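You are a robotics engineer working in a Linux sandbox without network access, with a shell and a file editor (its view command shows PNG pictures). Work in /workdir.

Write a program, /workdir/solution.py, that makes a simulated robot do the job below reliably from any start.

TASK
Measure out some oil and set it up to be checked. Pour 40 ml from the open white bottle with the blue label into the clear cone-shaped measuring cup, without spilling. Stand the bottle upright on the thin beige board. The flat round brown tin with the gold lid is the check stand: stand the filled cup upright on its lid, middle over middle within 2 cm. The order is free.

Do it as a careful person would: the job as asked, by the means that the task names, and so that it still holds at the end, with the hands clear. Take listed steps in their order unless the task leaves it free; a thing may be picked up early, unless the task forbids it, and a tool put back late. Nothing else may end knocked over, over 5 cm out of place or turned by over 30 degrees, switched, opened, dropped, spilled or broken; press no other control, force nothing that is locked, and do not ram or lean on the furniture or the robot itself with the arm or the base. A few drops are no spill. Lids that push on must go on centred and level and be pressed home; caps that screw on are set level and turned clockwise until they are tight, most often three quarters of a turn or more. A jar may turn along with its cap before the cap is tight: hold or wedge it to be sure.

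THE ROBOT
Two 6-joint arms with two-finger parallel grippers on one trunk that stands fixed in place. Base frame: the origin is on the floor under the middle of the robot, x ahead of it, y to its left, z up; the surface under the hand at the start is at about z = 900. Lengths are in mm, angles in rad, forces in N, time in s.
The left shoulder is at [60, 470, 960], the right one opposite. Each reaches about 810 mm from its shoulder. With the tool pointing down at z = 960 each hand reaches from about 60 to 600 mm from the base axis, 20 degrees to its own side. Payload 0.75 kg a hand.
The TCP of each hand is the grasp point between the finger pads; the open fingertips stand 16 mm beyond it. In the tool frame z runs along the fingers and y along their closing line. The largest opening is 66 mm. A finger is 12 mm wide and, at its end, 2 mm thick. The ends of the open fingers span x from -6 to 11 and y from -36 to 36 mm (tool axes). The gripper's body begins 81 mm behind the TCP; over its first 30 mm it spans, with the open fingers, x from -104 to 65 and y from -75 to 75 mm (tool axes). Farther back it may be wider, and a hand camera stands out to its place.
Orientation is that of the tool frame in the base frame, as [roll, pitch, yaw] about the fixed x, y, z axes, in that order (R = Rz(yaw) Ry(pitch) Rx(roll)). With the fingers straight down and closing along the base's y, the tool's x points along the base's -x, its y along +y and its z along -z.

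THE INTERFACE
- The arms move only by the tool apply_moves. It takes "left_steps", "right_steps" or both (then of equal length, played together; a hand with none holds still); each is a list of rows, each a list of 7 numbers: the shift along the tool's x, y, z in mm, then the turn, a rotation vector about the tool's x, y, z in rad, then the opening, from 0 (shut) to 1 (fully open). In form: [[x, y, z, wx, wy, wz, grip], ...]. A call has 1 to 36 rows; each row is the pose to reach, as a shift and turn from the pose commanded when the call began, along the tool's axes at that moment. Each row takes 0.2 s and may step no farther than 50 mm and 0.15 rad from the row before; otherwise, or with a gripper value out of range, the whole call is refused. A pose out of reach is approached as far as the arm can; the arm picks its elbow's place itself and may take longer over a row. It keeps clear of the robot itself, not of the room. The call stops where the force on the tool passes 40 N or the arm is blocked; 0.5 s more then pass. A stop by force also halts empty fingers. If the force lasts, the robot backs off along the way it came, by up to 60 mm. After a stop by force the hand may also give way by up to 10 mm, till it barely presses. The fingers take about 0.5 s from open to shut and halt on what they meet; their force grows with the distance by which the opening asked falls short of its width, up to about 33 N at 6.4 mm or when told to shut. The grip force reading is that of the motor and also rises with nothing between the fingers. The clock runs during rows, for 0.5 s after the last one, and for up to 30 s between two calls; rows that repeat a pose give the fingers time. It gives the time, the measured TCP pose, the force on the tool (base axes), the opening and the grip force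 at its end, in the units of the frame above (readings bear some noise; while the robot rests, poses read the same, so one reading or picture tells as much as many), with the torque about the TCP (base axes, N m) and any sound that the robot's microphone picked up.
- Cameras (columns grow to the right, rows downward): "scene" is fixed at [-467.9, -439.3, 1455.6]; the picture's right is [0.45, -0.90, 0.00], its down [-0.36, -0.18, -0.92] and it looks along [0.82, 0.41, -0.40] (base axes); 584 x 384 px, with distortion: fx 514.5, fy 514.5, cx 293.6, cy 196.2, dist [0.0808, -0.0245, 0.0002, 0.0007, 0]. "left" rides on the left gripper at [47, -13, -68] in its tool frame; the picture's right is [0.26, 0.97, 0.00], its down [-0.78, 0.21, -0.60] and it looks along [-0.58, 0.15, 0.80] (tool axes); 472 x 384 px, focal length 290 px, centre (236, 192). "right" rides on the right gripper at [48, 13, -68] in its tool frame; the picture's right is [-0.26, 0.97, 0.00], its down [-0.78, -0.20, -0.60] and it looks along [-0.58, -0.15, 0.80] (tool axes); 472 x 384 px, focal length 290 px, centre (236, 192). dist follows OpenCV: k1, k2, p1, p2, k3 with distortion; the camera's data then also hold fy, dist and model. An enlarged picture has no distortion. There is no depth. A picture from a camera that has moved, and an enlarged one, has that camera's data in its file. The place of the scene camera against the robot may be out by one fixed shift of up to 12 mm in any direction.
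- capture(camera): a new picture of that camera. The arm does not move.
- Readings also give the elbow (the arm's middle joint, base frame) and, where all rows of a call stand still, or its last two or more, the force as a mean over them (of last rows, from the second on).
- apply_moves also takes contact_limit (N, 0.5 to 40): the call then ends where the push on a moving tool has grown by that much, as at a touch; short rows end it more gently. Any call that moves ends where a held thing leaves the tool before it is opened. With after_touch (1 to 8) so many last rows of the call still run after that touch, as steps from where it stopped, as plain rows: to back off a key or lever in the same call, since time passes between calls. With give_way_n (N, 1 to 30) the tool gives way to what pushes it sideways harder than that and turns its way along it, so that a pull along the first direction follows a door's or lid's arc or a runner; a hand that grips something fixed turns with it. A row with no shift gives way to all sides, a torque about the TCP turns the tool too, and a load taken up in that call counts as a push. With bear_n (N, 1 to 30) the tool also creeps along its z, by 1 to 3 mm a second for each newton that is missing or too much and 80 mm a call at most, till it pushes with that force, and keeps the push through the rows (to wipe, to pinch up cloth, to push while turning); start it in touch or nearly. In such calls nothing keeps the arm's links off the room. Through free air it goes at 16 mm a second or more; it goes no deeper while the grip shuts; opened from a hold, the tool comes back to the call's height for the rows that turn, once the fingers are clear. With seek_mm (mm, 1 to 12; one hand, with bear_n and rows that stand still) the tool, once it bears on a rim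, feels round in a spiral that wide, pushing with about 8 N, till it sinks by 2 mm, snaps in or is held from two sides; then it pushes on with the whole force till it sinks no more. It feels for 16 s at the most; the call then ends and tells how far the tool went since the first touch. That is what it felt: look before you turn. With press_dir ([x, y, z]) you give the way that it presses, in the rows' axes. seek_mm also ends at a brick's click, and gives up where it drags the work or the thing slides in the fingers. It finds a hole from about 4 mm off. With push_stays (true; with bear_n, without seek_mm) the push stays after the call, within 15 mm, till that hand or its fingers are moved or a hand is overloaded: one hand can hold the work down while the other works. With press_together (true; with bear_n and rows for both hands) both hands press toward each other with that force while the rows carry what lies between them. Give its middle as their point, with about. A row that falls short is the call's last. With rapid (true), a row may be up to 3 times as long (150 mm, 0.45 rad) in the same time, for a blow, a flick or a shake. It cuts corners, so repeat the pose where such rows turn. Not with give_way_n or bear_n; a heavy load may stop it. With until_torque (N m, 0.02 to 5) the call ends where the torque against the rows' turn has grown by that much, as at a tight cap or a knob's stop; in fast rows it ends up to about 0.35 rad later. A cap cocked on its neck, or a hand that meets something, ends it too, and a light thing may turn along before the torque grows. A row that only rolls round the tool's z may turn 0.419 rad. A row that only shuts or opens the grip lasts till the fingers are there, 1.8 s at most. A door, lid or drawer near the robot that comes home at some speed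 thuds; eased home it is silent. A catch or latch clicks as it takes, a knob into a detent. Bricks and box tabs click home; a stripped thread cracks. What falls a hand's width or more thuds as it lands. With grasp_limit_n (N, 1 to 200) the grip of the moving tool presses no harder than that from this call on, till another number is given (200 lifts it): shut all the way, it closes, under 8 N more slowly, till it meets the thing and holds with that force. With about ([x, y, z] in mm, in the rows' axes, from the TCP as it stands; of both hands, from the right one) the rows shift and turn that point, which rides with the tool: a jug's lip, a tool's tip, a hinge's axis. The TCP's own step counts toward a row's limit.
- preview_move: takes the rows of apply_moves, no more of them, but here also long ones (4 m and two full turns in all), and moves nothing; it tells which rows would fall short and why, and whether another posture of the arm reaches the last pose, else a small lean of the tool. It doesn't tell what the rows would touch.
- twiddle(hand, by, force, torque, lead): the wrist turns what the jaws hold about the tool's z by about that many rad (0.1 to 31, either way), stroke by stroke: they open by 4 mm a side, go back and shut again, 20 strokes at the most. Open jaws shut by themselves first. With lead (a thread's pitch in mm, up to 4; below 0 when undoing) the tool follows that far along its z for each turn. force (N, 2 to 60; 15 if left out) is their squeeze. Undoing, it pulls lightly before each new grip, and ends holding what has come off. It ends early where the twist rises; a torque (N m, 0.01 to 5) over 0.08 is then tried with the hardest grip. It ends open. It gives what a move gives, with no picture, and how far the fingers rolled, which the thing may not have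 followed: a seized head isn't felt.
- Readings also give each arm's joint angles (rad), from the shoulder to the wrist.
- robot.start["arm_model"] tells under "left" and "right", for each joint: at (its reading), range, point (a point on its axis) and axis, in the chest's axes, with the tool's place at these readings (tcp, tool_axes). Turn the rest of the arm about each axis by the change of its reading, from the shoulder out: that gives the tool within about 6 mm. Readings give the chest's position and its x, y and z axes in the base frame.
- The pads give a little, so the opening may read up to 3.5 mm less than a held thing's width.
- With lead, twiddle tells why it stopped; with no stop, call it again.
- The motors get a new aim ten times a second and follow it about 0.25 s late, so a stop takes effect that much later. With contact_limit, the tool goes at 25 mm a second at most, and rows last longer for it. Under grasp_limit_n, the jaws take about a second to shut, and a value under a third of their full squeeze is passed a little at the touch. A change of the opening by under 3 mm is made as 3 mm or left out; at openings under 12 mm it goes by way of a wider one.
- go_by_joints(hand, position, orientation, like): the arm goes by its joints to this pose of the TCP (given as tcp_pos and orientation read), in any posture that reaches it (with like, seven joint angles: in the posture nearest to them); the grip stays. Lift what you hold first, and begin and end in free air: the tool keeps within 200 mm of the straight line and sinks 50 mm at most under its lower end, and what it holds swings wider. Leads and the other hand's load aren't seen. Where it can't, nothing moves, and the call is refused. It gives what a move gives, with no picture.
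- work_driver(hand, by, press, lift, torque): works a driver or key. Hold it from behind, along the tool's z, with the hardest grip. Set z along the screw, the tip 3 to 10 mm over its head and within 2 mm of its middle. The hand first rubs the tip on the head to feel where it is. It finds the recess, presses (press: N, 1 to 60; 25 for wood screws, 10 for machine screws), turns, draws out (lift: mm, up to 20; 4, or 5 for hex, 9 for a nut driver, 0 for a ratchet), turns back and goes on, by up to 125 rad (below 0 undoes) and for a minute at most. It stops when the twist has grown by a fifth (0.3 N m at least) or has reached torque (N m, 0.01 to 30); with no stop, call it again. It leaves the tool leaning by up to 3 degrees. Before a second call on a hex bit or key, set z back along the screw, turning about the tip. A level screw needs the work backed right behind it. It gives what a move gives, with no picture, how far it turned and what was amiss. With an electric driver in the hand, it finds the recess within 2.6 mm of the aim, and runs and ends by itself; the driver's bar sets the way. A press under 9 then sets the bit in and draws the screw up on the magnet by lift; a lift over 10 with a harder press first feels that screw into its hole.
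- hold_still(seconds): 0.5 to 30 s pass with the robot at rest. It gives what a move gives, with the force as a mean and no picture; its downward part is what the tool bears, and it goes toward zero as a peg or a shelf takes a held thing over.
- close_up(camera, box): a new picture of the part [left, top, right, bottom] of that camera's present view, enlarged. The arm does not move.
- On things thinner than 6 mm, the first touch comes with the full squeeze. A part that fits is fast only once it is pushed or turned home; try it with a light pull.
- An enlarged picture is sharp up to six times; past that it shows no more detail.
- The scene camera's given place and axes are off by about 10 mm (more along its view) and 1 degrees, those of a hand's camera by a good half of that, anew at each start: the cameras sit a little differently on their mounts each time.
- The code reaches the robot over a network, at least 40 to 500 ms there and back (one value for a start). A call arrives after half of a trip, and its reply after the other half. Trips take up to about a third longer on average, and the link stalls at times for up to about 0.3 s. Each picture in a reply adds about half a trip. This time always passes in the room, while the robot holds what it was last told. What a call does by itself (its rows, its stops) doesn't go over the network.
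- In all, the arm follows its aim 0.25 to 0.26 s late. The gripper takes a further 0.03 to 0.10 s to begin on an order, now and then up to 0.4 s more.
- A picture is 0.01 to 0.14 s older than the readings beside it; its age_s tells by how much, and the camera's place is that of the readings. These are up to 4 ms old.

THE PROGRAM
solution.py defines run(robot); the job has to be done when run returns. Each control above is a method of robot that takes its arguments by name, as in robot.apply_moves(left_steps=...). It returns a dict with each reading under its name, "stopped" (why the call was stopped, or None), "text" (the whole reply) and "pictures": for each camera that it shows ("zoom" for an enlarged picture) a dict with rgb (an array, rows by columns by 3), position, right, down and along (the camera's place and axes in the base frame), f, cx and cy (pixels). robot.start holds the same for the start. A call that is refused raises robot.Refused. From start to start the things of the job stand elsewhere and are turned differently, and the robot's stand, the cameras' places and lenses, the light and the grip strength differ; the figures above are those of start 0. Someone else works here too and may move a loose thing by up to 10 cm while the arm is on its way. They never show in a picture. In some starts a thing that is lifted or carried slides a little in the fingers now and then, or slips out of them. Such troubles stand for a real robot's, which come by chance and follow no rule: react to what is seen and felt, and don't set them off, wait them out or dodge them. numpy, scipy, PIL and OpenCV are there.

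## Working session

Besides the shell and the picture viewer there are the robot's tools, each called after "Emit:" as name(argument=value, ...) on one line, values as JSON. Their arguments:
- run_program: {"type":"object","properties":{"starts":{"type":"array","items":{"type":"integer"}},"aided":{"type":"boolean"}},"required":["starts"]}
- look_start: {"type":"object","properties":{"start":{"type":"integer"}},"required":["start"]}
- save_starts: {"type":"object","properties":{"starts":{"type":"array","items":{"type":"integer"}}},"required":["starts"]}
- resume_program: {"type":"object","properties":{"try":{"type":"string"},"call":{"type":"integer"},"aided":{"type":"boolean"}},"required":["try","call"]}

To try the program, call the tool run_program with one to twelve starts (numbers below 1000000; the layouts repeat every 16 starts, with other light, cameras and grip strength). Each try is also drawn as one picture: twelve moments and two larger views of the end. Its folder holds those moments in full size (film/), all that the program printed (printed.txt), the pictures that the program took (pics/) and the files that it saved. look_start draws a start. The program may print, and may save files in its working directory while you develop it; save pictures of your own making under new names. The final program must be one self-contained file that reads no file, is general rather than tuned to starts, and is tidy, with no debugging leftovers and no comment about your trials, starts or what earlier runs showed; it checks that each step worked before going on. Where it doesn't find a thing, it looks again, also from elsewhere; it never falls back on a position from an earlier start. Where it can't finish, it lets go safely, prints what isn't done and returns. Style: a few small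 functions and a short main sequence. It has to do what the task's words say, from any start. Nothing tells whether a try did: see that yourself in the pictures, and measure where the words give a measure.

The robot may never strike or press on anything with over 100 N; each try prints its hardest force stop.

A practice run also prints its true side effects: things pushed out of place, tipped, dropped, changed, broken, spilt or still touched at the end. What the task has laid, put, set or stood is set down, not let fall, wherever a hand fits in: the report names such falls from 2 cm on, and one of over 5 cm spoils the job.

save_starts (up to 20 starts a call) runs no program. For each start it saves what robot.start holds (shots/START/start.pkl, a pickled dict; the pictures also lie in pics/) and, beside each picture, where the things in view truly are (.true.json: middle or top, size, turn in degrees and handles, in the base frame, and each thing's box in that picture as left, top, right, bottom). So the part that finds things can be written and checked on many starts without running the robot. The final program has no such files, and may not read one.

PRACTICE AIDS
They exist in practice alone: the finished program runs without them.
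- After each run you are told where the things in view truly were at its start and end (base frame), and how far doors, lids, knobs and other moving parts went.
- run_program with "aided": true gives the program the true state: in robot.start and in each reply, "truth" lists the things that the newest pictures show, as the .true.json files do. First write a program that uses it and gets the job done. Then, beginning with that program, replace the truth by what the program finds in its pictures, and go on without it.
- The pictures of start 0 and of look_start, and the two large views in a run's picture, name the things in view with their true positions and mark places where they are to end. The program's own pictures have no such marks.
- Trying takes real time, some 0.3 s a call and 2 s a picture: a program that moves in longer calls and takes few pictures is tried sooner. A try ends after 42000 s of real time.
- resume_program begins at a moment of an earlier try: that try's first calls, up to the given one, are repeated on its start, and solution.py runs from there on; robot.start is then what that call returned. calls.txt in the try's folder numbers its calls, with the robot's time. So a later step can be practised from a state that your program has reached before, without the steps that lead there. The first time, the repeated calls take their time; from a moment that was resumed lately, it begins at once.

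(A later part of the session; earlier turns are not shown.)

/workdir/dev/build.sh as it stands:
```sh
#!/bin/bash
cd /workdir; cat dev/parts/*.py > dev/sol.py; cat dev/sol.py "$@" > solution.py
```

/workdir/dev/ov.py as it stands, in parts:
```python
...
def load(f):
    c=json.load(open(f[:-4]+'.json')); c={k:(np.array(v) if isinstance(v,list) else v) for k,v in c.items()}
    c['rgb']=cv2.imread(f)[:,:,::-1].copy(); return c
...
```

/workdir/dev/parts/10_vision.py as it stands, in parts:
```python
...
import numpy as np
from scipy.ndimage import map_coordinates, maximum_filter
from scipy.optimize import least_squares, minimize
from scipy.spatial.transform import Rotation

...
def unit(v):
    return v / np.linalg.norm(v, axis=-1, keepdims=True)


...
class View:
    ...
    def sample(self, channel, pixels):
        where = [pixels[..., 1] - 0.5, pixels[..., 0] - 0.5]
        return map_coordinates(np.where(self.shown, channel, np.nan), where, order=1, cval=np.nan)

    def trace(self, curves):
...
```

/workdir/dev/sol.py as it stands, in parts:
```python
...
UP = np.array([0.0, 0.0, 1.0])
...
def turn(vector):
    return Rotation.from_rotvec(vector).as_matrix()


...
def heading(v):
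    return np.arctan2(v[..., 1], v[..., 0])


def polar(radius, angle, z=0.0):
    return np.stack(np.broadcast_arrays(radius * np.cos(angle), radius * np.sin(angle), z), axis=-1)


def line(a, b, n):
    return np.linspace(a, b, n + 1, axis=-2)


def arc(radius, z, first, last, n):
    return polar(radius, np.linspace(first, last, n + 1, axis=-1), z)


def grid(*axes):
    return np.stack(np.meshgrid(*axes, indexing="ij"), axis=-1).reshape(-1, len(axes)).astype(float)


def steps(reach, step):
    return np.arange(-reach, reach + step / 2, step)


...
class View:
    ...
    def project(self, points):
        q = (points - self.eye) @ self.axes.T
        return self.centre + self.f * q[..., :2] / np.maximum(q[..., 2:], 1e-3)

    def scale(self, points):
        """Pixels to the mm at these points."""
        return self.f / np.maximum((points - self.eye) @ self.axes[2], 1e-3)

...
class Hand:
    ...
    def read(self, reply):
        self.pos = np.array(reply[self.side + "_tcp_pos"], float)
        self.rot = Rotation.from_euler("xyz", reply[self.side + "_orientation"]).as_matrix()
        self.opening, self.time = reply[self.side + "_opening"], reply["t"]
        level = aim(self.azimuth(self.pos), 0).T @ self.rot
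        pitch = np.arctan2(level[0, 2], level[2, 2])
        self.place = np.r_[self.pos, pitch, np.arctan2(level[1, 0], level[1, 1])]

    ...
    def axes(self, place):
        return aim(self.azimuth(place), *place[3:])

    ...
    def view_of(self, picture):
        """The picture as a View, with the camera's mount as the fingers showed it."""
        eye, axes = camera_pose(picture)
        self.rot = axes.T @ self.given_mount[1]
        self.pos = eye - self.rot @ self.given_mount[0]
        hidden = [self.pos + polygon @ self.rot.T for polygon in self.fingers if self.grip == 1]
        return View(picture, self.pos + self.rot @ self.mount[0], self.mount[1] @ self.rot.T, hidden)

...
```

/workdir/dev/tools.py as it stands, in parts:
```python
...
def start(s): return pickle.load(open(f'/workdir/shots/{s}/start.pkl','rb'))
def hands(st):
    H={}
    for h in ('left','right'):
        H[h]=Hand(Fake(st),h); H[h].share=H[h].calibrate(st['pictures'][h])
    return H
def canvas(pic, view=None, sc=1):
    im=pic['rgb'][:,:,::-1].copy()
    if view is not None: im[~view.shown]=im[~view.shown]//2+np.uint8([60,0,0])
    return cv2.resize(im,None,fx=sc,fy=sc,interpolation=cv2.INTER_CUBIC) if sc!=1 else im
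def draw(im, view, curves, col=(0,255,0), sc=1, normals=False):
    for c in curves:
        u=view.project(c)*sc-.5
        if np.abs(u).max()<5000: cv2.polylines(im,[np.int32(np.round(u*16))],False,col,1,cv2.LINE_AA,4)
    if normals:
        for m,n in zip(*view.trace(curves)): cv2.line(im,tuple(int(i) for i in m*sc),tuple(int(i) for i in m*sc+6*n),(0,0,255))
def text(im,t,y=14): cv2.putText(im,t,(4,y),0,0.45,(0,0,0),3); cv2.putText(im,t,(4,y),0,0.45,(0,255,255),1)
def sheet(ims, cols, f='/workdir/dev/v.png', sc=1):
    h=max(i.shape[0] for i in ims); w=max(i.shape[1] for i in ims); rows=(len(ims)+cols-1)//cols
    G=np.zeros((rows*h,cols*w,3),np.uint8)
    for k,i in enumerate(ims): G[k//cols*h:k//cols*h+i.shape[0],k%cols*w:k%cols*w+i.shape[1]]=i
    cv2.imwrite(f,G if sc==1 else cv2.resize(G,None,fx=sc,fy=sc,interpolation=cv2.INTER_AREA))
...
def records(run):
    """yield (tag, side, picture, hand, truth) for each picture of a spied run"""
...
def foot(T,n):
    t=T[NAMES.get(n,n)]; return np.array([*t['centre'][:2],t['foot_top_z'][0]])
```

View /workdir/dev/v.png

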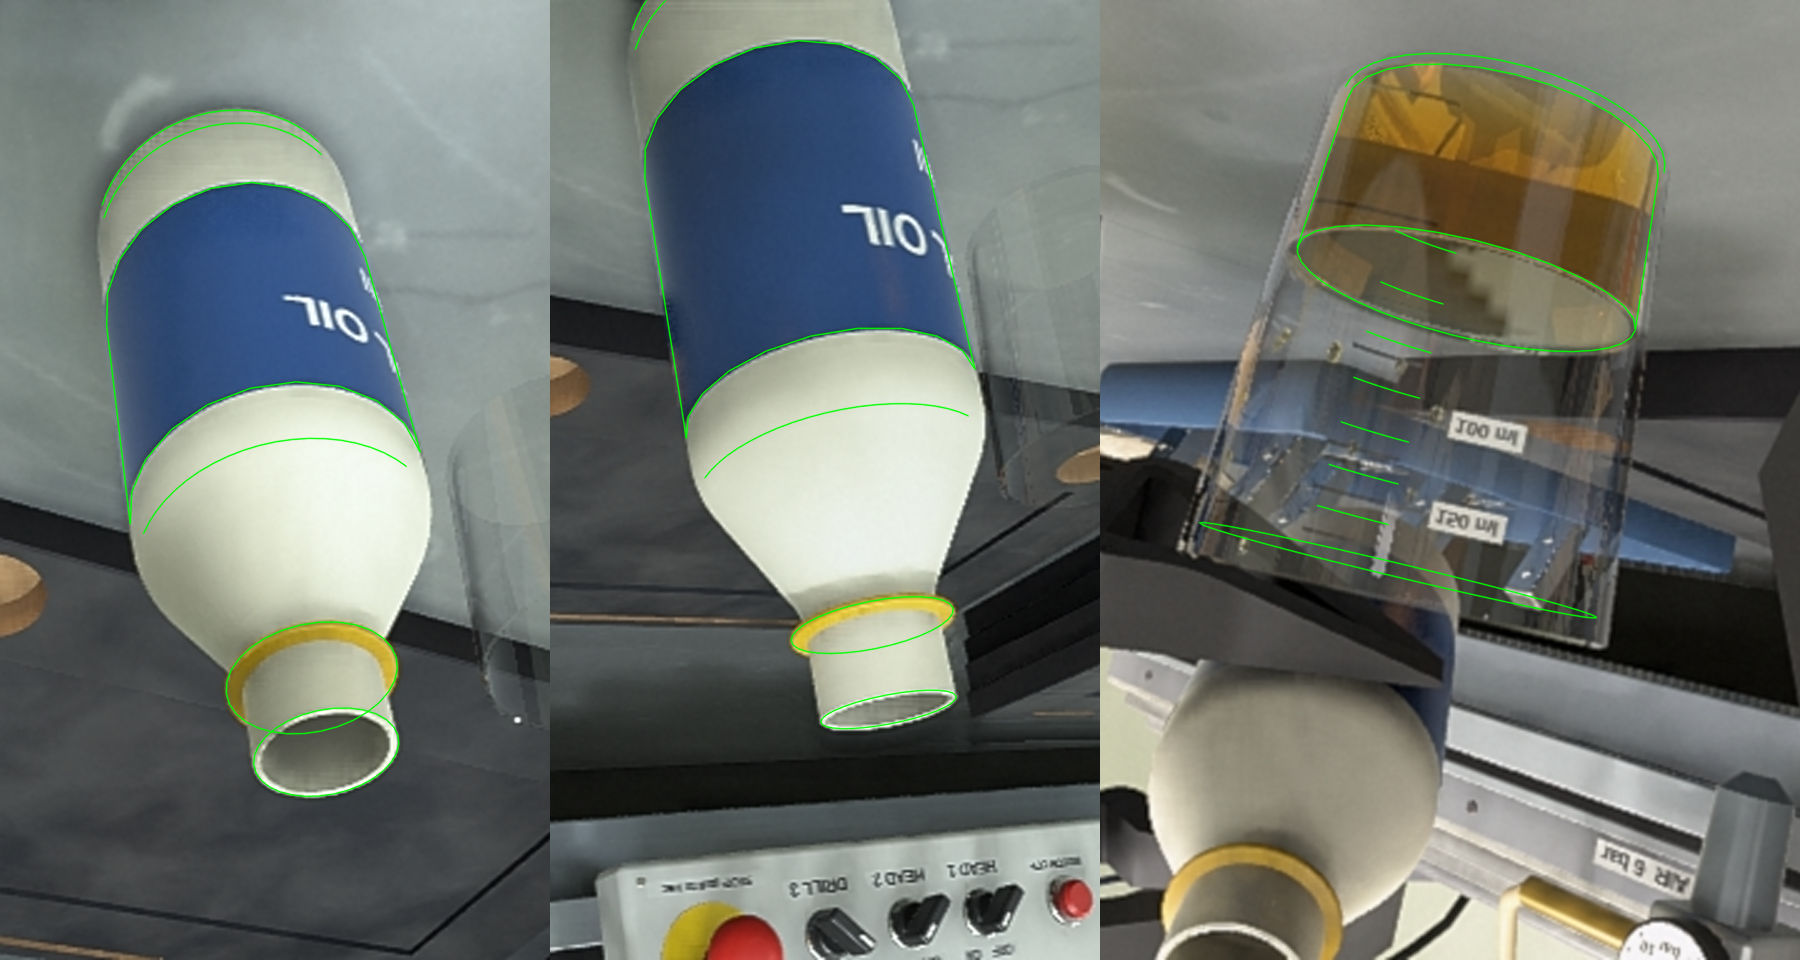

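```bash
cd /workdir/dev
cat > cupdet.py <<'E'
from tools import *
TICKS=np.array([11.8,21.9,31.6,40.6,49.3,57.6,65.6])
def RO(z): return 27.7+0.0707*z
def wall(a,z): return polar(RO(z),a,z)
def tagp(y,z,dz): return np.stack(np.broadcast_arrays(RO(z)+.4,y,z+dz),-1).reshape(-1,3)
ANCHOR=np.array([30.,0,0])
ta=np.radians([-35,-28,-21,-15])[:,None]
tick_on=np.vstack([wall(ta,TICKS).reshape(-1,3),wall(np.radians(-5),TICKS[1::2])])
tick_off=np.vstack([wall(ta,TICKS+4.5).reshape(-1,3),wall(np.radians(-5),TICKS[1::2]+4.5)])
ty=np.array([2.5,6,9.5,13])[:,None,None]
tag_on=tagp(ty,TICKS[1::2,None],np.array([-1.5,1.5])); tag_off=tagp(ty,TICKS[1::2,None],np.array([-5.5,5.5]))
def disk(n): n=int(n)//2*2+1; return cv2.getStructuringElement(cv2.MORPH_ELLIPSE,(n,n))
def maps(v,s):
    L=v.light
    dark=cv2.morphologyEx(L,cv2.MORPH_BLACKHAT,disk(max(2.6*s,5)))
    white=cv2.morphologyEx(L,cv2.MORPH_TOPHAT,disk(7*s))
    return [np.where(v.shown,m,0).astype(np.float32) for m in (np.minimum(dark/.2,1),np.minimum(cv2.dilate(white,disk(1.2*s))/.35,1))]
def samp(v,m,spots,pts):
    q=np.float32((spots-v.eye)@v.axes.T)[:,None]+np.float32(pts@v.axes.T)
    u=np.float32(v.centre-.5)+np.float32(v.f)*q[...,:2]/q[...,2:]
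    return cv2.remap(m,u,None,cv2.INTER_LINEAR)
def parts(v,M,spots,yaw):
    R=turn(yaw*UP); f=lambda m,p:samp(v,m,spots,(p-ANCHOR)@R.T).mean(1)
    return f(M[0],tick_on)-f(M[0],tick_off), f(M[1],tag_on)-f(M[1],tag_off)
def search(v,P,reach):
    M=maps(v,v.scale(P)); w=heading(P-v.eye)
    g=grid(steps(reach,1.5),steps(reach,2.5),[0]); spots=P*[1,1,0]+[0,0,900]+g@turn(w*UP).T
    S=np.array([[np.concatenate(p) for p in zip(*[parts(v,M,sp,y) for sp in np.array_split(spots,1+len(spots)//30000)])] for y in np.radians(np.arange(0,360,10))])
    feet=spots[None]-polar(30,np.radians(np.arange(0,360,10)))[:,None]
    return S,feet,M
if __name__=='__main__':
  ims=[]
  for s in (16,17,18,19,20,21,22,24):
    for k,(tag,side,pic,h,T) in enumerate(records(f'/workdir/runs/010_start{s}')):
        if k not in (5,7,9,10,12): continue
        v=h.view_of(pic); C=foot(T,'cup'); yaw=T['measuring cup']['yaw']-92
        u=v.project(C+40*UP)
        if not(40<u[0]<432 and 40<u[1]<344) or not v.shown[int(u[1]),int(u[0])]: continue
        t=time.time(); S,feet,M=search(v,C+35*UP,150 if k<10 else 70); t=time.time()-t
        tot=S.sum(1); near=np.linalg.norm(feet-C,axis=-1)<22; dy=np.abs((np.arange(0,360,10)-yaw+180)%360-180)[:,None]<25
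        good=np.where(near&dy,tot,-9); i=np.unravel_index(good.argmax(),good.shape); bad=np.where(np.linalg.norm(feet-C,axis=-1)>35,tot,-9); j=np.unravel_index(bad.argmax(),bad.shape)
        far=np.where(np.linalg.norm(feet-C,axis=-1)>75,tot,-9).max()
        print(s,k,'rel yaw %4.0f'%((yaw-np.degrees(heading(v.eye-C))+180)%360-180),'true',S[i[0],:,i[1]],(feet[i]-C)[:2].round(),'false',S[j[0],:,j[1]],(feet[j]-C)[:2].round(),'far %.2f'%far,'%.1fs'%t)
E
python3 cupdet.py
```

```text
16 5 rel yaw   37 true [0.36 0.  ] [-12.   4.] false [0.19 0.13] [ 57. -84.] far 0.32 2.6s
16 7 rel yaw   33 true [0.43 0.91] [-14.  12.] false [0.2  0.57] [-24.  27.] far 0.52 2.5s
16 9 rel yaw   25 true [0.58 0.86] [-11.  10.] false [0.01 0.41] [-74.  16.] far 0.42 2.4s
16 10 rel yaw   34 true [0.9  0.91] [-5.  9.] false [-0.01  0.49] [-59.  -3.] far 0.34 0.6s
16 12 rel yaw   34 true [0.39 0.51] [-3. 10.] false [0.26 0.31] [-47. -16.] far 0.47 0.7s
17 7 rel yaw   29 true [0.49 0.42] [11. 16.] false [0.36 0.34] [-1. 44.] far 0.40 2.8s
17 9 rel yaw   21 true [0.44 0.38] [ 7. 18.] false [-0.06  0.47] [ 2. 36.] far 0.42 2.5s
17 10 rel yaw   24 true [0.7  0.53] [-0. 19.] false [0.   0.52] [-53.  20.] far 0.39 0.6s
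17 12 rel yaw   25 true [0.13 0.47] [-13.  13.] false [0.19 0.41] [-38.  -1.] far 0.59 0.6s
18 7 rel yaw  139 true [0.14 0.13] [10. 16.] false [0.01 0.32] [ 70. -78.] far 0.33 2.4s
18 10 rel yaw  125 true [0.14 0.25] [-1. 19.] false [0.06 0.29] [-23. -57.] far 0.28 0.5s
18 12 rel yaw  124 true [0.28 0.37] [ 10. -15.] false [0.27 0.36] [-36. -61.] far 0.58 0.5s
19 5 rel yaw -125 true [0.25 0.3 ] [-5. 16.] false [0.14 0.24] [ 34. -22.] far 0.37 2.5s
19 7 rel yaw -133 true [0.37 0.32] [-6. 14.] false [0.02 0.2 ] [79. 22.] far 0.23 2.7s
19 10 rel yaw -126 true [0.58 0.57] [-4. 11.] false [0.18 0.34] [ 29. -21.] far 0.37 0.5s
19 12 rel yaw -126 true [0.14 0.26] [-10.  11.] false [0.06 0.45] [28. 54.] far 0.39 0.6s
20 5 rel yaw -131 true [0.43 0.58] [-0. -8.] false [0.33 0.43] [ 18. -37.] far 0.46 2.5s
20 7 rel yaw -134 true [0.48 0.46] [ 1. -7.] false [0.42 0.27] [ 17. -31.] far 0.43 2.5s
20 9 rel yaw -143 true [0.7  0.53] [ 2. -5.] false [0.29 0.33] [ 21. -38.] far 0.50 2.5s
20 10 rel yaw -135 true [0.7  0.77] [ 0. -5.] false [0.04 0.56] [ 21. -35.] far 0.53 0.6s
20 12 rel yaw -134 true [0.32 0.32] [-0. -5.] false [0.13 0.46] [ 18. -35.] far 0.43 0.5s
21 5 rel yaw -106 true [0.13 0.56] [-9.  4.] false [0.1  0.34] [ 24. -27.] far 0.35 2.4s
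21 7 rel yaw -112 true [0.12 0.56] [-6.  4.] false [0.18 0.24] [  64. -127.] far 0.42 2.3s
21 9 rel yaw -121 true [0.13 0.54] [-6.  5.] false [0.16 0.18] [  63. -141.] far 0.35 2.3s
21 10 rel yaw -107 true [0.28 0.49] [-0.  2.] false [0.18 0.24] [ 80. -13.] far 0.42 0.5s
21 12 rel yaw -107 true [0.36 0.46] [0. 7.] false [0.14 0.4 ] [ 66. -28.] far 0.53 0.6s
22 7 rel yaw -129 true [0.51 0.22] [1. 6.] false [0.37 0.11] [-10.  39.] far 0.31 2.4s
22 10 rel yaw -144 true [0.82 0.68] [-3. 19.] false [0.39 0.33] [ 26. -31.] far 0.49 0.5s
22 12 rel yaw -145 true [0.24 0.04] [20.  8.] false [0.36 0.31] [ 34. -24.] far 0.64 0.6s
24 5 rel yaw -122 true [0.39 0.19] [ 10. -19.] false [0.42 0.28] [ 28. -46.] far 0.34 2.4s
24 7 rel yaw -127 true [0.34 0.17] [-4. -4.] false [0.41 0.21] [ 28. -40.] far 0.47 2.5s
24 9 rel yaw -137 true [0.61 0.42] [ 13. -17.] false [0.54 0.45] [ 27. -30.] far 0.44 2.5s
24 10 rel yaw -125 true [0.55 0.5 ] [  5. -13.] false [0.28 0.32] [ 26. -41.] far 0.33 0.5s
24 12 rel yaw -125 true [0.14 0.27] [ 12. -17.] false [0.16 0.34] [ 20. -49.] far 0.45 0.5s
```

```bash
cd /workdir/dev; cat > t.py <<'E'
from tools import *
ims=[]
for s in (18,19,21,22):
    for k,(tag,side,pic,h,T) in enumerate(records(f'/workdir/runs/010_start{s}')):
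        if k in (7,10,12):
            im=canvas(pic); text(im,f'{s} {k}'); ims.append(im)
sheet([ims[3*j+i] for i in range(3) for j in range(4)],4)
E
python3 t.py
```

```text
(no output)
```

View /workdir/dev/v.png

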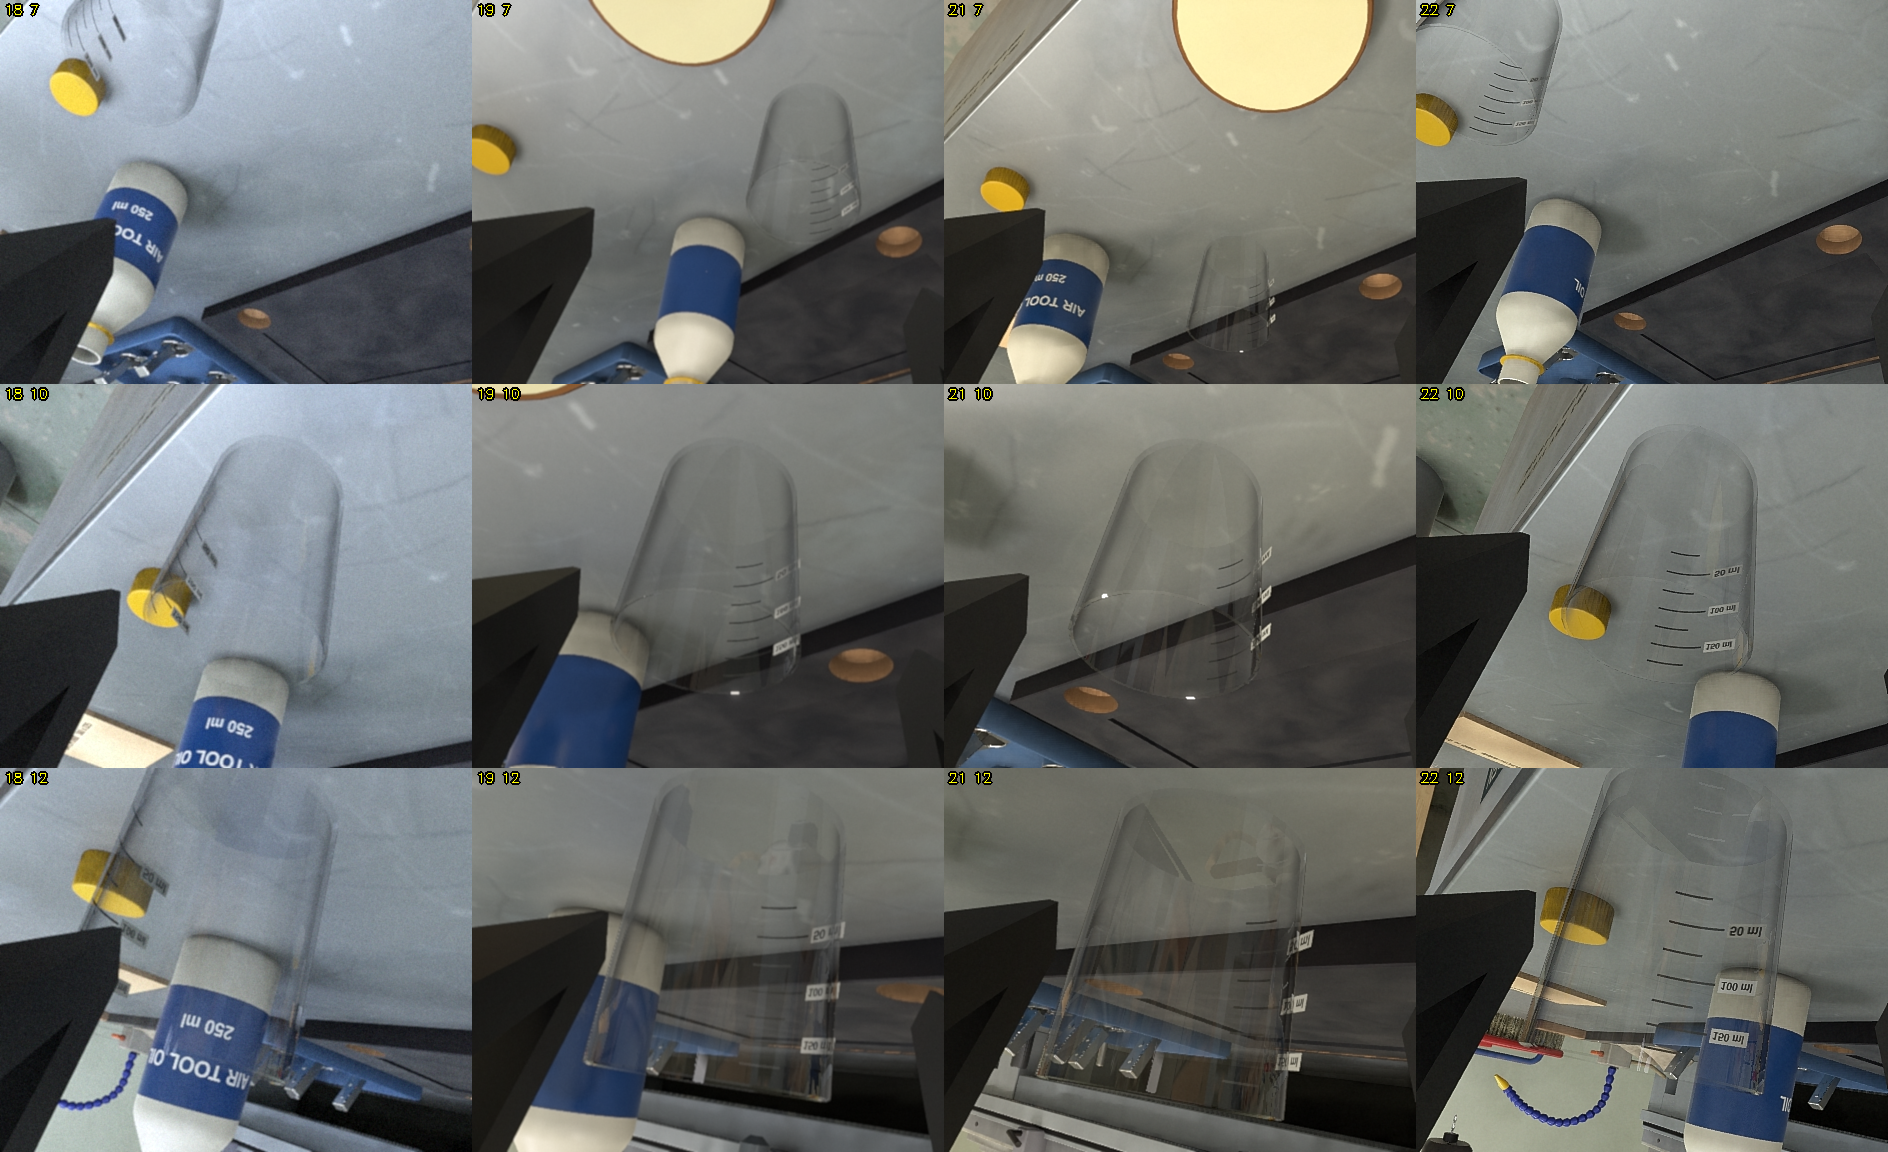

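```bash
cd /workdir/dev; python3 - <<'E'
import re
s=open('parts/10_vision.py').read()
s=s.replace("from scipy.ndimage import map_coordinates, maximum_filter\nfrom scipy.optimize import least_squares, minimize\n","from scipy.ndimage import maximum_filter\nfrom scipy.optimize import least_squares\n")
s=s.replace('''        where = [pixels[..., 1] - 0.5, pixels[..., 0] - 0.5]
        return map_coordinates(np.where(self.shown, channel, np.nan), where, order=1, cval=np.nan)
''','''        image = np.where(self.shown, channel, np.nan).astype(np.float32)
        rows = np.float32(pixels - 0.5).reshape(-1, *pixels.shape[-2:])
        values = [cv2.remap(image, part, None, cv2.INTER_LINEAR, borderValue=np.nan)
                  for part in np.array_split(rows, 1 + len(rows) // 30000)]
        return np.concatenate(values).reshape(pixels.shape[:-1])

    def excess(self, channel, pairs):
        """The mean of the channel over the first half of the points, less that over the second half."""
        on, off = np.split(self.sample(channel, self.project(pairs)), 2, axis=-1)
        return np.nan_to_num(on - off).mean(axis=-1)
''')
open('parts/10_vision.py','w').write(s)
E
./build.sh; cat > cupdet.py <<'E'
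from tools import *
TICKS=np.array([11.8,21.9,31.6,40.6,49.3,57.6,65.6])
def RO(z): return 27.7+0.0707*z
def wall(a,z,out=0): return polar(RO(z)+out,a,z)
def tagp(y,z,dz): return np.stack(np.broadcast_arrays(RO(z)+.4,y,z+dz),-1).reshape(-1,3)
ta=np.radians([-35,-25,-15])[:,None]
tick=np.vstack([np.vstack([wall(ta,TICKS+dz).reshape(-1,3),wall(np.radians(-5),TICKS[1::2]+dz)]) for dz in (0,4.4)])
ty=np.array([3,6,9,12])[:,None,None]
tag=np.vstack([tagp(ty,TICKS[1::2,None],np.array([-dz,dz])) for dz in (.8,7)])
def disk(n): n=int(n)//2*2+1; return cv2.getStructuringElement(cv2.MORPH_ELLIPSE,(n,n))
def maps(v,s):
    L=v.light; Ls=cv2.GaussianBlur(L,(0,0),.6*s)
    dark=cv2.morphologyEx(L,cv2.MORPH_BLACKHAT,disk(max(2.6*s,5)))
    busy=cv2.morphologyEx(L,cv2.MORPH_GRADIENT,disk(max(2*s,3)))
    band=cv2.morphologyEx(Ls,cv2.MORPH_BLACKHAT,disk(8*s))
    return [np.minimum(dark/.2,1),np.minimum(busy/.5,1),np.minimum(band/.08,1)]
SZ=np.linspace(6,72,12)
def sides(eye):
    w=heading(eye)[...,None]; hf=np.arccos(30/np.linalg.norm(eye[...,:2],axis=-1))[...,None]
    return np.concatenate([wall(w+sg*hf,SZ,out) for out in (-1.2,-1.2,4.5,-9) for sg in (-1,1)],axis=-2)
def parts(v,M,P):
    foot=P[:,None,:3]; spin=Rotation.from_rotvec(P[:,3:4]*UP); lean=Rotation.from_rotvec(np.c_[P[:,4:6],0*P[:,0]])
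    A=(lean*spin).as_matrix().swapaxes(1,2); B=lean.as_matrix().swapaxes(1,2); mid=40*UP
    return np.array([v.excess(M[0],foot+mid+(tick-mid)@A),v.excess(M[1],foot+mid+(tag-mid)@A),v.excess(M[2],foot+mid+(sides(v.eye-P[:,:3])-mid)@B)])
def climb(score,starts,spread,rounds=9,tries=120):
    rng=np.random.default_rng(0)
    for k in range(rounds):
        trial=starts[:,None]+.75**k*rng.normal(size=(tries,len(spread)))*(np.arange(tries)>0)[:,None]@spread
        s=score(trial.reshape(-1,trial.shape[-1])).reshape(len(starts),tries); starts=trial[np.arange(len(starts)),s.argmax(1)]
    return starts,s.max(1)
def search(v,P,reach,K=24):
    M=maps(v,v.scale(P+35*UP)); ray=unit(P+35*UP-v.eye); w=heading(ray); side=polar(1,w+np.pi/2); up=np.cross(ray,side)
    a,b=steps(reach,1.3/abs(ray[2])*.7),steps(reach,2.5)
    feet=P+grid(a,b,[0])@turn(w*UP).T
    yaws=np.radians(np.arange(0,360,10))
    S=np.array([v.excess(M[0],feet[:,None]+tick@turn(y*UP).T)+v.excess(M[1],feet[:,None]+tag@turn(y*UP).T) for y in yaws])
    tot=(S+v.excess(M[2],feet[:,None]+sides(v.eye-feet))).reshape(36,len(a),len(b))
    pk=np.flatnonzero(tot==maximum_filter(tot,(5,5,5),mode='wrap')); pk=pk[np.argsort(-tot.ravel()[pk])[:K]]
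    st=np.c_[feet[pk%len(feet)],yaws[pk//len(feet)],np.zeros((len(pk),2))]
    d=np.linalg.norm(P+35*UP-v.eye)
    spread=np.zeros((6,6)); spread[:3,:3]=[.035*d*ray,1.5*side,1.0*up]; spread[3,3]=.07; spread[4,4]=spread[5,5]=.015
    def score(Q): return parts(v,M,Q).sum(0)-.02*(((Q[:,2]-P[2])/15)**2+(Q[:,4:]**2).sum(1)/.04**2)
    Q,s=climb(score,st,spread); o=np.argsort(-s); return Q[o],s[o],M
if __name__=='__main__':
  ims=[]
  for s in (16,17,18,19,20,21,22,24):
    for k,(tg,side,pic,h,T) in enumerate(records(f'/workdir/runs/010_start{s}')):
        if k not in (5,7,9,10,12): continue
        v=h.view_of(pic); C=foot(T,'cup'); yaw=T['measuring cup']['yaw']-92
        u=v.project(C+40*UP)
        if not(40<u[0]<432 and 40<u[1]<344) or not v.shown[int(u[1]),int(u[0])]: continue
        t=time.time(); Q,sc,M=search(v,C,140 if k<10 else 60); t=time.time()-t
        p=parts(v,M,Q); dy=(np.degrees(Q[:,3])-yaw+180)%360-180
        other=np.linalg.norm(v.project(Q[:,:3]+35*UP)-v.project(Q[0,:3]+35*UP),axis=1)/v.scale(C)
        print(s,k,'rel %4.0f'%((yaw-np.degrees(heading(v.eye-C))+180)%360-180),'%.2f'%sc[0],p[:,0],'err',(Q[0,:3]-C).round(),'%.0f'%dy[0],np.degrees(Q[0,4:]).round(1),'2nd %.2f far %.2f'%(max(sc[other>6],default=0),max(sc[other>40],default=0)),'%.1fs'%t)
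E
python3 cupdet.py
```

```text
16 5 rel   37 0.66 [0.09 0.49 0.11] err [ 71. -47. -16.] 12 [ 0.  -0.1] 2nd 0.66 far 0.66 3.9s
16 7 rel   33 1.64 [0.5  0.36 0.8 ] err [-13.  11.  -2.] -1 [-1.5  1.7] 2nd 1.18 far 0.71 4.7s
16 9 rel   25 1.67 [0.52 0.51 0.64] err [-11.   9.  -1.] -6 [0.7 0.5] 2nd 1.41 far 0.84 5.0s
16 10 rel   34 2.27 [0.96 0.65 0.68] err [-6. 10.  2.] -1 [-1.5  0.8] 2nd 1.56 far 0.76 1.0s
16 12 rel   34 1.92 [0.85 0.64 0.45] err [ 1.  6. -4.] 2 [0.2 2.1] 2nd 1.06 far 1.00 0.6s
17 7 rel   29 2.16 [0.77 0.62 0.8 ] err [ 8. 26. -7.] 3 [0.1 1.7] 2nd 1.51 far 0.93 4.5s
17 9 rel   21 2.14 [0.76 0.58 0.84] err [  4.  19. -13.] 5 [1.5 2. ] 2nd 1.81 far 0.97 5.4s
17 10 rel   24 2.61 [0.97 0.84 0.8 ] err [ 1. 16. -4.] 4 [0.7 0.7] 2nd 1.89 far 0.94 0.9s
17 12 rel   25 1.77 [0.92 0.65 0.24] err [-5.  6. -5.] -3 [-2.9  0.9] 2nd 1.52 far 1.09 0.6s
18 7 rel  139 1.17 [0.26 0.47 0.48] err [ 8. 28. -5.] 4 [ 2.3 -1.5] 2nd 1.00 far 0.71 5.3s
18 10 rel  125 1.08 [0.08 0.54 0.5 ] err [-9. 21.  0.] 12 [ 0.8 -3.2] 2nd 1.06 far 0.90 1.0s
18 12 rel  124 1.14 [0.35 0.35 0.45] err [-5. -6. -3.] 24 [-0.6 -0.6] 2nd 1.06 far 0.93 0.6s
19 5 rel -125 1.25 [0.26 0.08 0.91] err [-1. 13. -4.] 4 [-0.2  0.5] 2nd 0.99 far 0.65 4.5s
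19 7 rel -133 1.45 [0.43 0.14 0.9 ] err [-2. 10. -5.] 3 [1.  1.6] 2nd 1.44 far 0.00 5.3s
19 10 rel -126 1.71 [0.61 0.37 0.74] err [ 1.  6. -5.] 2 [1.  1.3] 2nd 1.16 far 0.68 1.0s
19 12 rel -126 1.12 [0.11 0.65 0.37] err [ 16. -13.  -2.] 53 [-1.5 -1.3] 2nd 1.09 far 0.74 0.6s
20 5 rel -131 1.26 [0.45 0.47 0.34] err [-4. -2.  5.] -13 [-0.6  0.2] 2nd 0.97 far 0.74 3.7s
20 7 rel -134 1.83 [0.71 0.38 0.76] err [-2. -5.  4.] -2 [ 1.3 -0.4] 2nd 1.25 far 0.68 4.0s
20 9 rel -143 2.33 [0.89 0.54 0.91] err [ 0. -7.  1.] -1 [ 1.  -0.3] 2nd 1.39 far 0.00 4.7s
20 10 rel -135 2.22 [0.74 0.78 0.71] err [ 0. -6.  0.] -3 [0.8 0.4] 2nd 1.40 far 0.99 1.0s
20 12 rel -134 1.40 [0.52 0.51 0.37] err [-3. -3.  2.] -2 [0.1 0.2] 2nd 1.06 far 1.01 0.6s
21 5 rel -106 1.15 [0.21 0.21 0.74] err [-5. -2. -3.] 1 [0.2 1.2] 2nd 1.12 far 0.63 3.6s
21 7 rel -112 1.21 [0.16 0.27 0.79] err [-8.  4.  1.] 7 [-1.2  0.3] 2nd 0.94 far 0.00 3.8s
21 9 rel -121 1.33 [0.18 0.32 0.85] err [-7.  3.  4.] -3 [0.2 2.4] 2nd 1.09 far 0.81 4.2s
21 10 rel -107 1.68 [0.53 0.3  0.86] err [-2.  3.  2.] -2 [0.2 1. ] 2nd 1.00 far 0.00 0.8s
21 12 rel -107 1.28 [0.17 0.69 0.42] err [0. 8. 1.] 28 [0.2 1.4] 2nd 0.98 far 0.77 0.5s
22 7 rel -129 1.52 [0.65 0.3  0.57] err [-2.  9.  4.] -1 [ 0. -1.] 2nd 1.50 far 0.74 4.8s
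22 10 rel -144 2.73 [0.97 0.89 0.88] err [ 0. 13. -4.] -0 [1.  0.6] 2nd 1.78 far 1.04 0.9s
22 12 rel -145 1.36 [0.05 0.61 0.72] err [ 4.  2. -2.] -45 [-1.7 -0.9] 2nd 1.29 far 1.02 0.5s
24 5 rel -122 1.16 [0.56 0.14 0.46] err [  5. -17.   4.] -3 [ 0.6 -0.2] 2nd 1.06 far 0.75 4.2s
24 7 rel -127 1.46 [0.66 0.14 0.68] err [  6. -16.   5.] -0 [ 1.2 -0.9] 2nd 1.35 far 0.83 4.5s
24 9 rel -137 1.81 [0.83 0.28 0.7 ] err [ 13. -20.  -1.] -3 [ 0.9 -0.4] 2nd 1.09 far 0.87 5.3s
24 10 rel -125 1.57 [0.76 0.33 0.48] err [  1. -10.   4.] -2 [-0.4 -1. ] 2nd 1.20 far 0.68 0.9s
24 12 rel -125 0.97 [0.15 0.49 0.33] err [ 14. -23.   3.] 36 [0.7 0.9] 2nd 0.94 far 0.76 0.7s
```

```bash
cd /workdir/dev
cat > t.py <<'E'
from cupdet import *
log=pickle.load(open('/workdir/runs/007_start7/log.pkl','rb')); H=hands(start(7)); h=H['left']
e=log[1]; v=h.view_of(e['cam']); C=np.array([425,-99,900.])
Q,sc,M=search(v,C+[0,0,-6],30); print(Q[:3],sc[:3])
st=np.repeat(Q[:1],10,0); ray=unit(C+35*UP-v.eye); side=polar(1,heading(ray)+np.pi/2); sp=np.zeros((6,6)); sp[:3,:3]=[3*ray,.7*side,.7*np.cross(ray,side)]; sp[3,3]=.03; sp[4,4]=sp[5,5]=.01
q=Q[0]; Rl=turn(np.r_[q[4:],0]); P=lambda c:q[:3]+40*UP+(c-40*UP)@Rl.T
w=heading(v.eye-q[:3]); ims=[]; print('eye',v.eye-q[:3])
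zs=np.arange(-4,36,.25); A=w+np.linspace(-.9,.9,25)
W=np.full((400,1500,3),255,np.uint8)
for k,e in enumerate(log[1:-1]):
    v=h.view_of(e['cam']); rgb=cv2.GaussianBlur(e['cam']['rgb'].astype(np.float32),(0,0),.7); amb=(rgb[...,0]-rgb[...,1])/(rgb.sum(2)+30)
    u=v.project(P(wall(A,zs[:,None],-2)))
    for j,(ch,g) in enumerate(((v.warm,500),(amb,1200))):
        p=np.nanmedian(v.sample(ch,u),axis=1); col=tuple(int(c) for c in cv2.applyColorMap(np.uint8([[k*19]]),cv2.COLORMAP_JET)[0,0])
        cv2.polylines(W,[np.int32(np.c_[750*j+(zs+4)*18,340-p*g])],False,col,1,cv2.LINE_AA)
    if k in (0,8,13):
        im=canvas(e['cam'],sc=2.5); draw(im,v,[P(arc(33,75,0,6.3,40)),P(arc(27.7,0,w-1.4,w+1.4,20))]+[P(wall(q[3]+np.radians(np.linspace(-38.4,-12.2,5)),z)) for z in TICKS],sc=2.5); ims.append(im[:700,400:900])
for j in range(2):
    for z in range(0,36,5): cv2.line(W,(750*j+(z+4)*18,340),(750*j+(z+4)*18,350),(0,0,0)); cv2.putText(W,str(z),(750*j+(z+4)*18,370),0,.5,(0,0,0))
cv2.imwrite('v.png',np.vstack([np.hstack(ims),W]))
E
python3 t.py 2>&1 | grep -v Warn
```

```text
[[ 424.4   -88.4   890.88    5.59    0.     -0.04]
 [ 467.88 -123.48  892.47    1.98    0.02    0.01]
 [ 446.88  -85.1   890.58    5.02   -0.01    0.04]] [1.3  1.04 1.03]
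eye [-108.42  131.91   84.02]
```

View /workdir/dev/v.png

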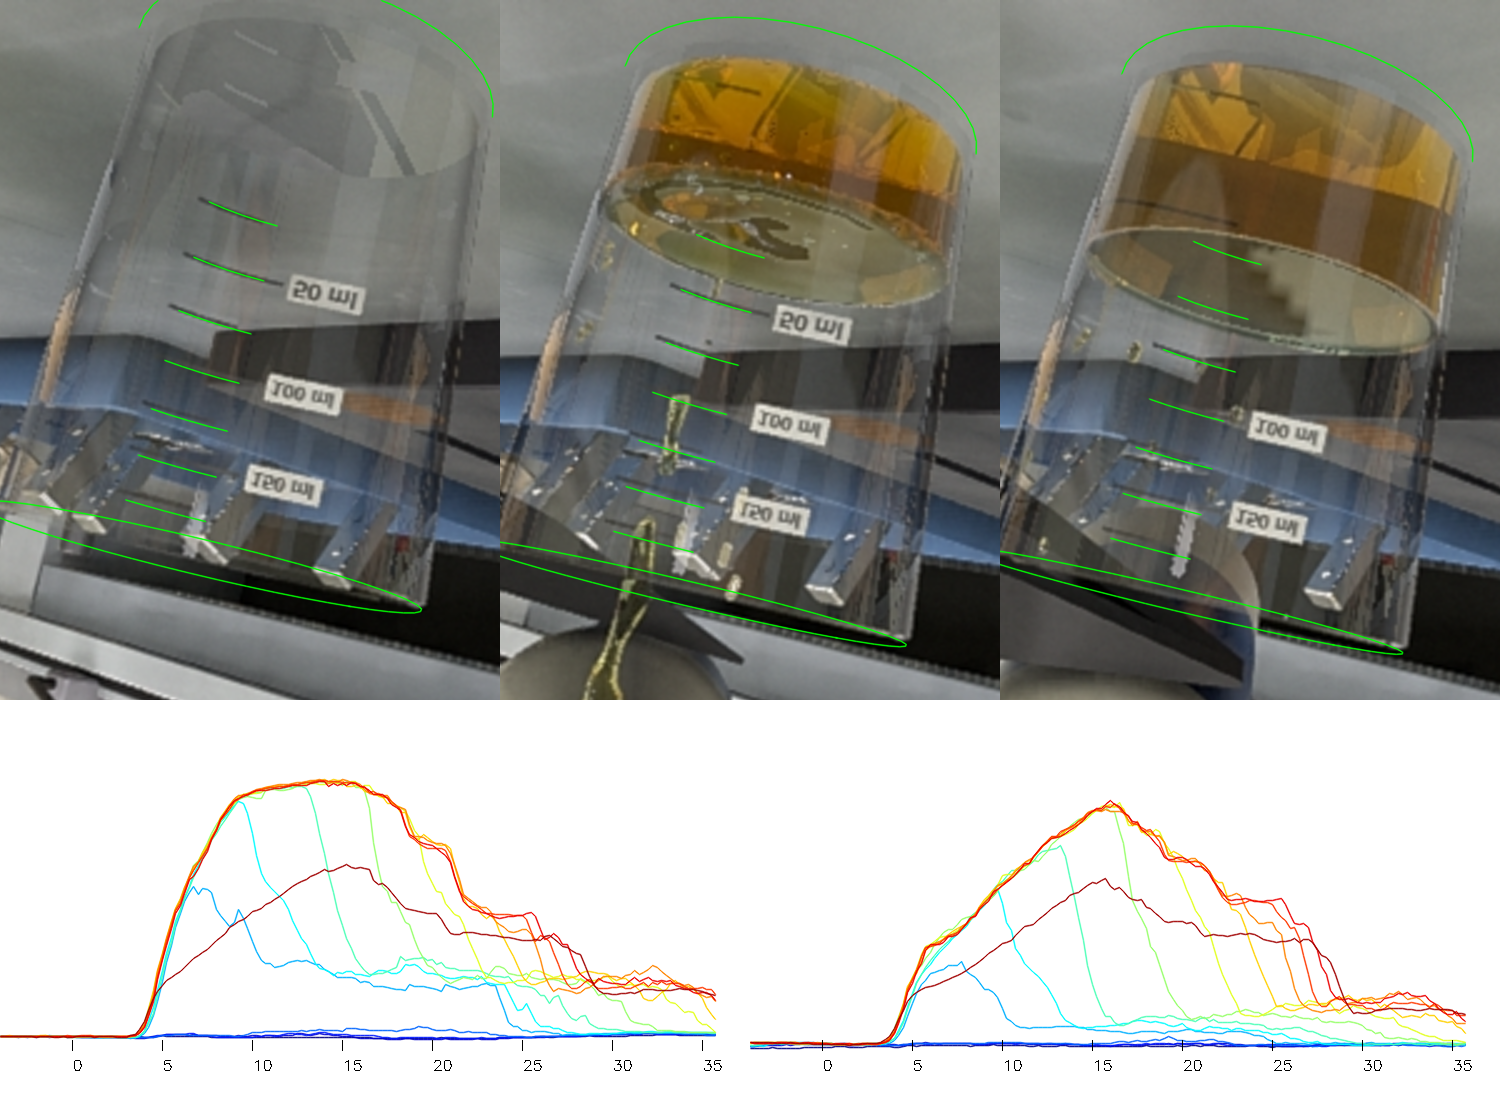

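```bash
cd /workdir/dev; cat > t.py <<'E'
from cupdet import *
log=pickle.load(open('/workdir/runs/007_start7/log.pkl','rb')); H=hands(start(7)); h=H['left']
ims=[]
for k in (6,7,8,10,12,14,15):
    e=log[k]; rgb=cv2.GaussianBlur(e['cam']['rgb'].astype(np.float32),(0,0),.7)
    sl=(slice(0,150),slice(180,380)) if k<15 else (slice(0,384),slice(0,472))
    R,G,B=np.moveaxis(rgb,2,0); m=rgb.mean(2)
    row=[e['cam']['rgb'][:,:,::-1]]+[cv2.applyColorMap(np.uint8(np.clip(c,0,1)*255),cv2.COLORMAP_TURBO) for c in ((R-m)/(m+10)/.9,(R-G)/(np.abs(R-B)+15)/.6)]
    if k==15:
        yy,xx=np.nonzero((R-m)/(m+10)>.4); cy,cx=int(np.median(yy)),int(np.median(xx)); sl=(slice(max(cy-60,0),max(cy-60,0)+150),slice(max(cx-100,0),max(cx-100,0)+200))
    ims.append(np.vstack([cv2.resize(r[sl],(270,202),interpolation=cv2.INTER_CUBIC) for r in row]))
cv2.imwrite('v.png',np.hstack(ims))
E
python3 t.py
```

```text
(no output)
```

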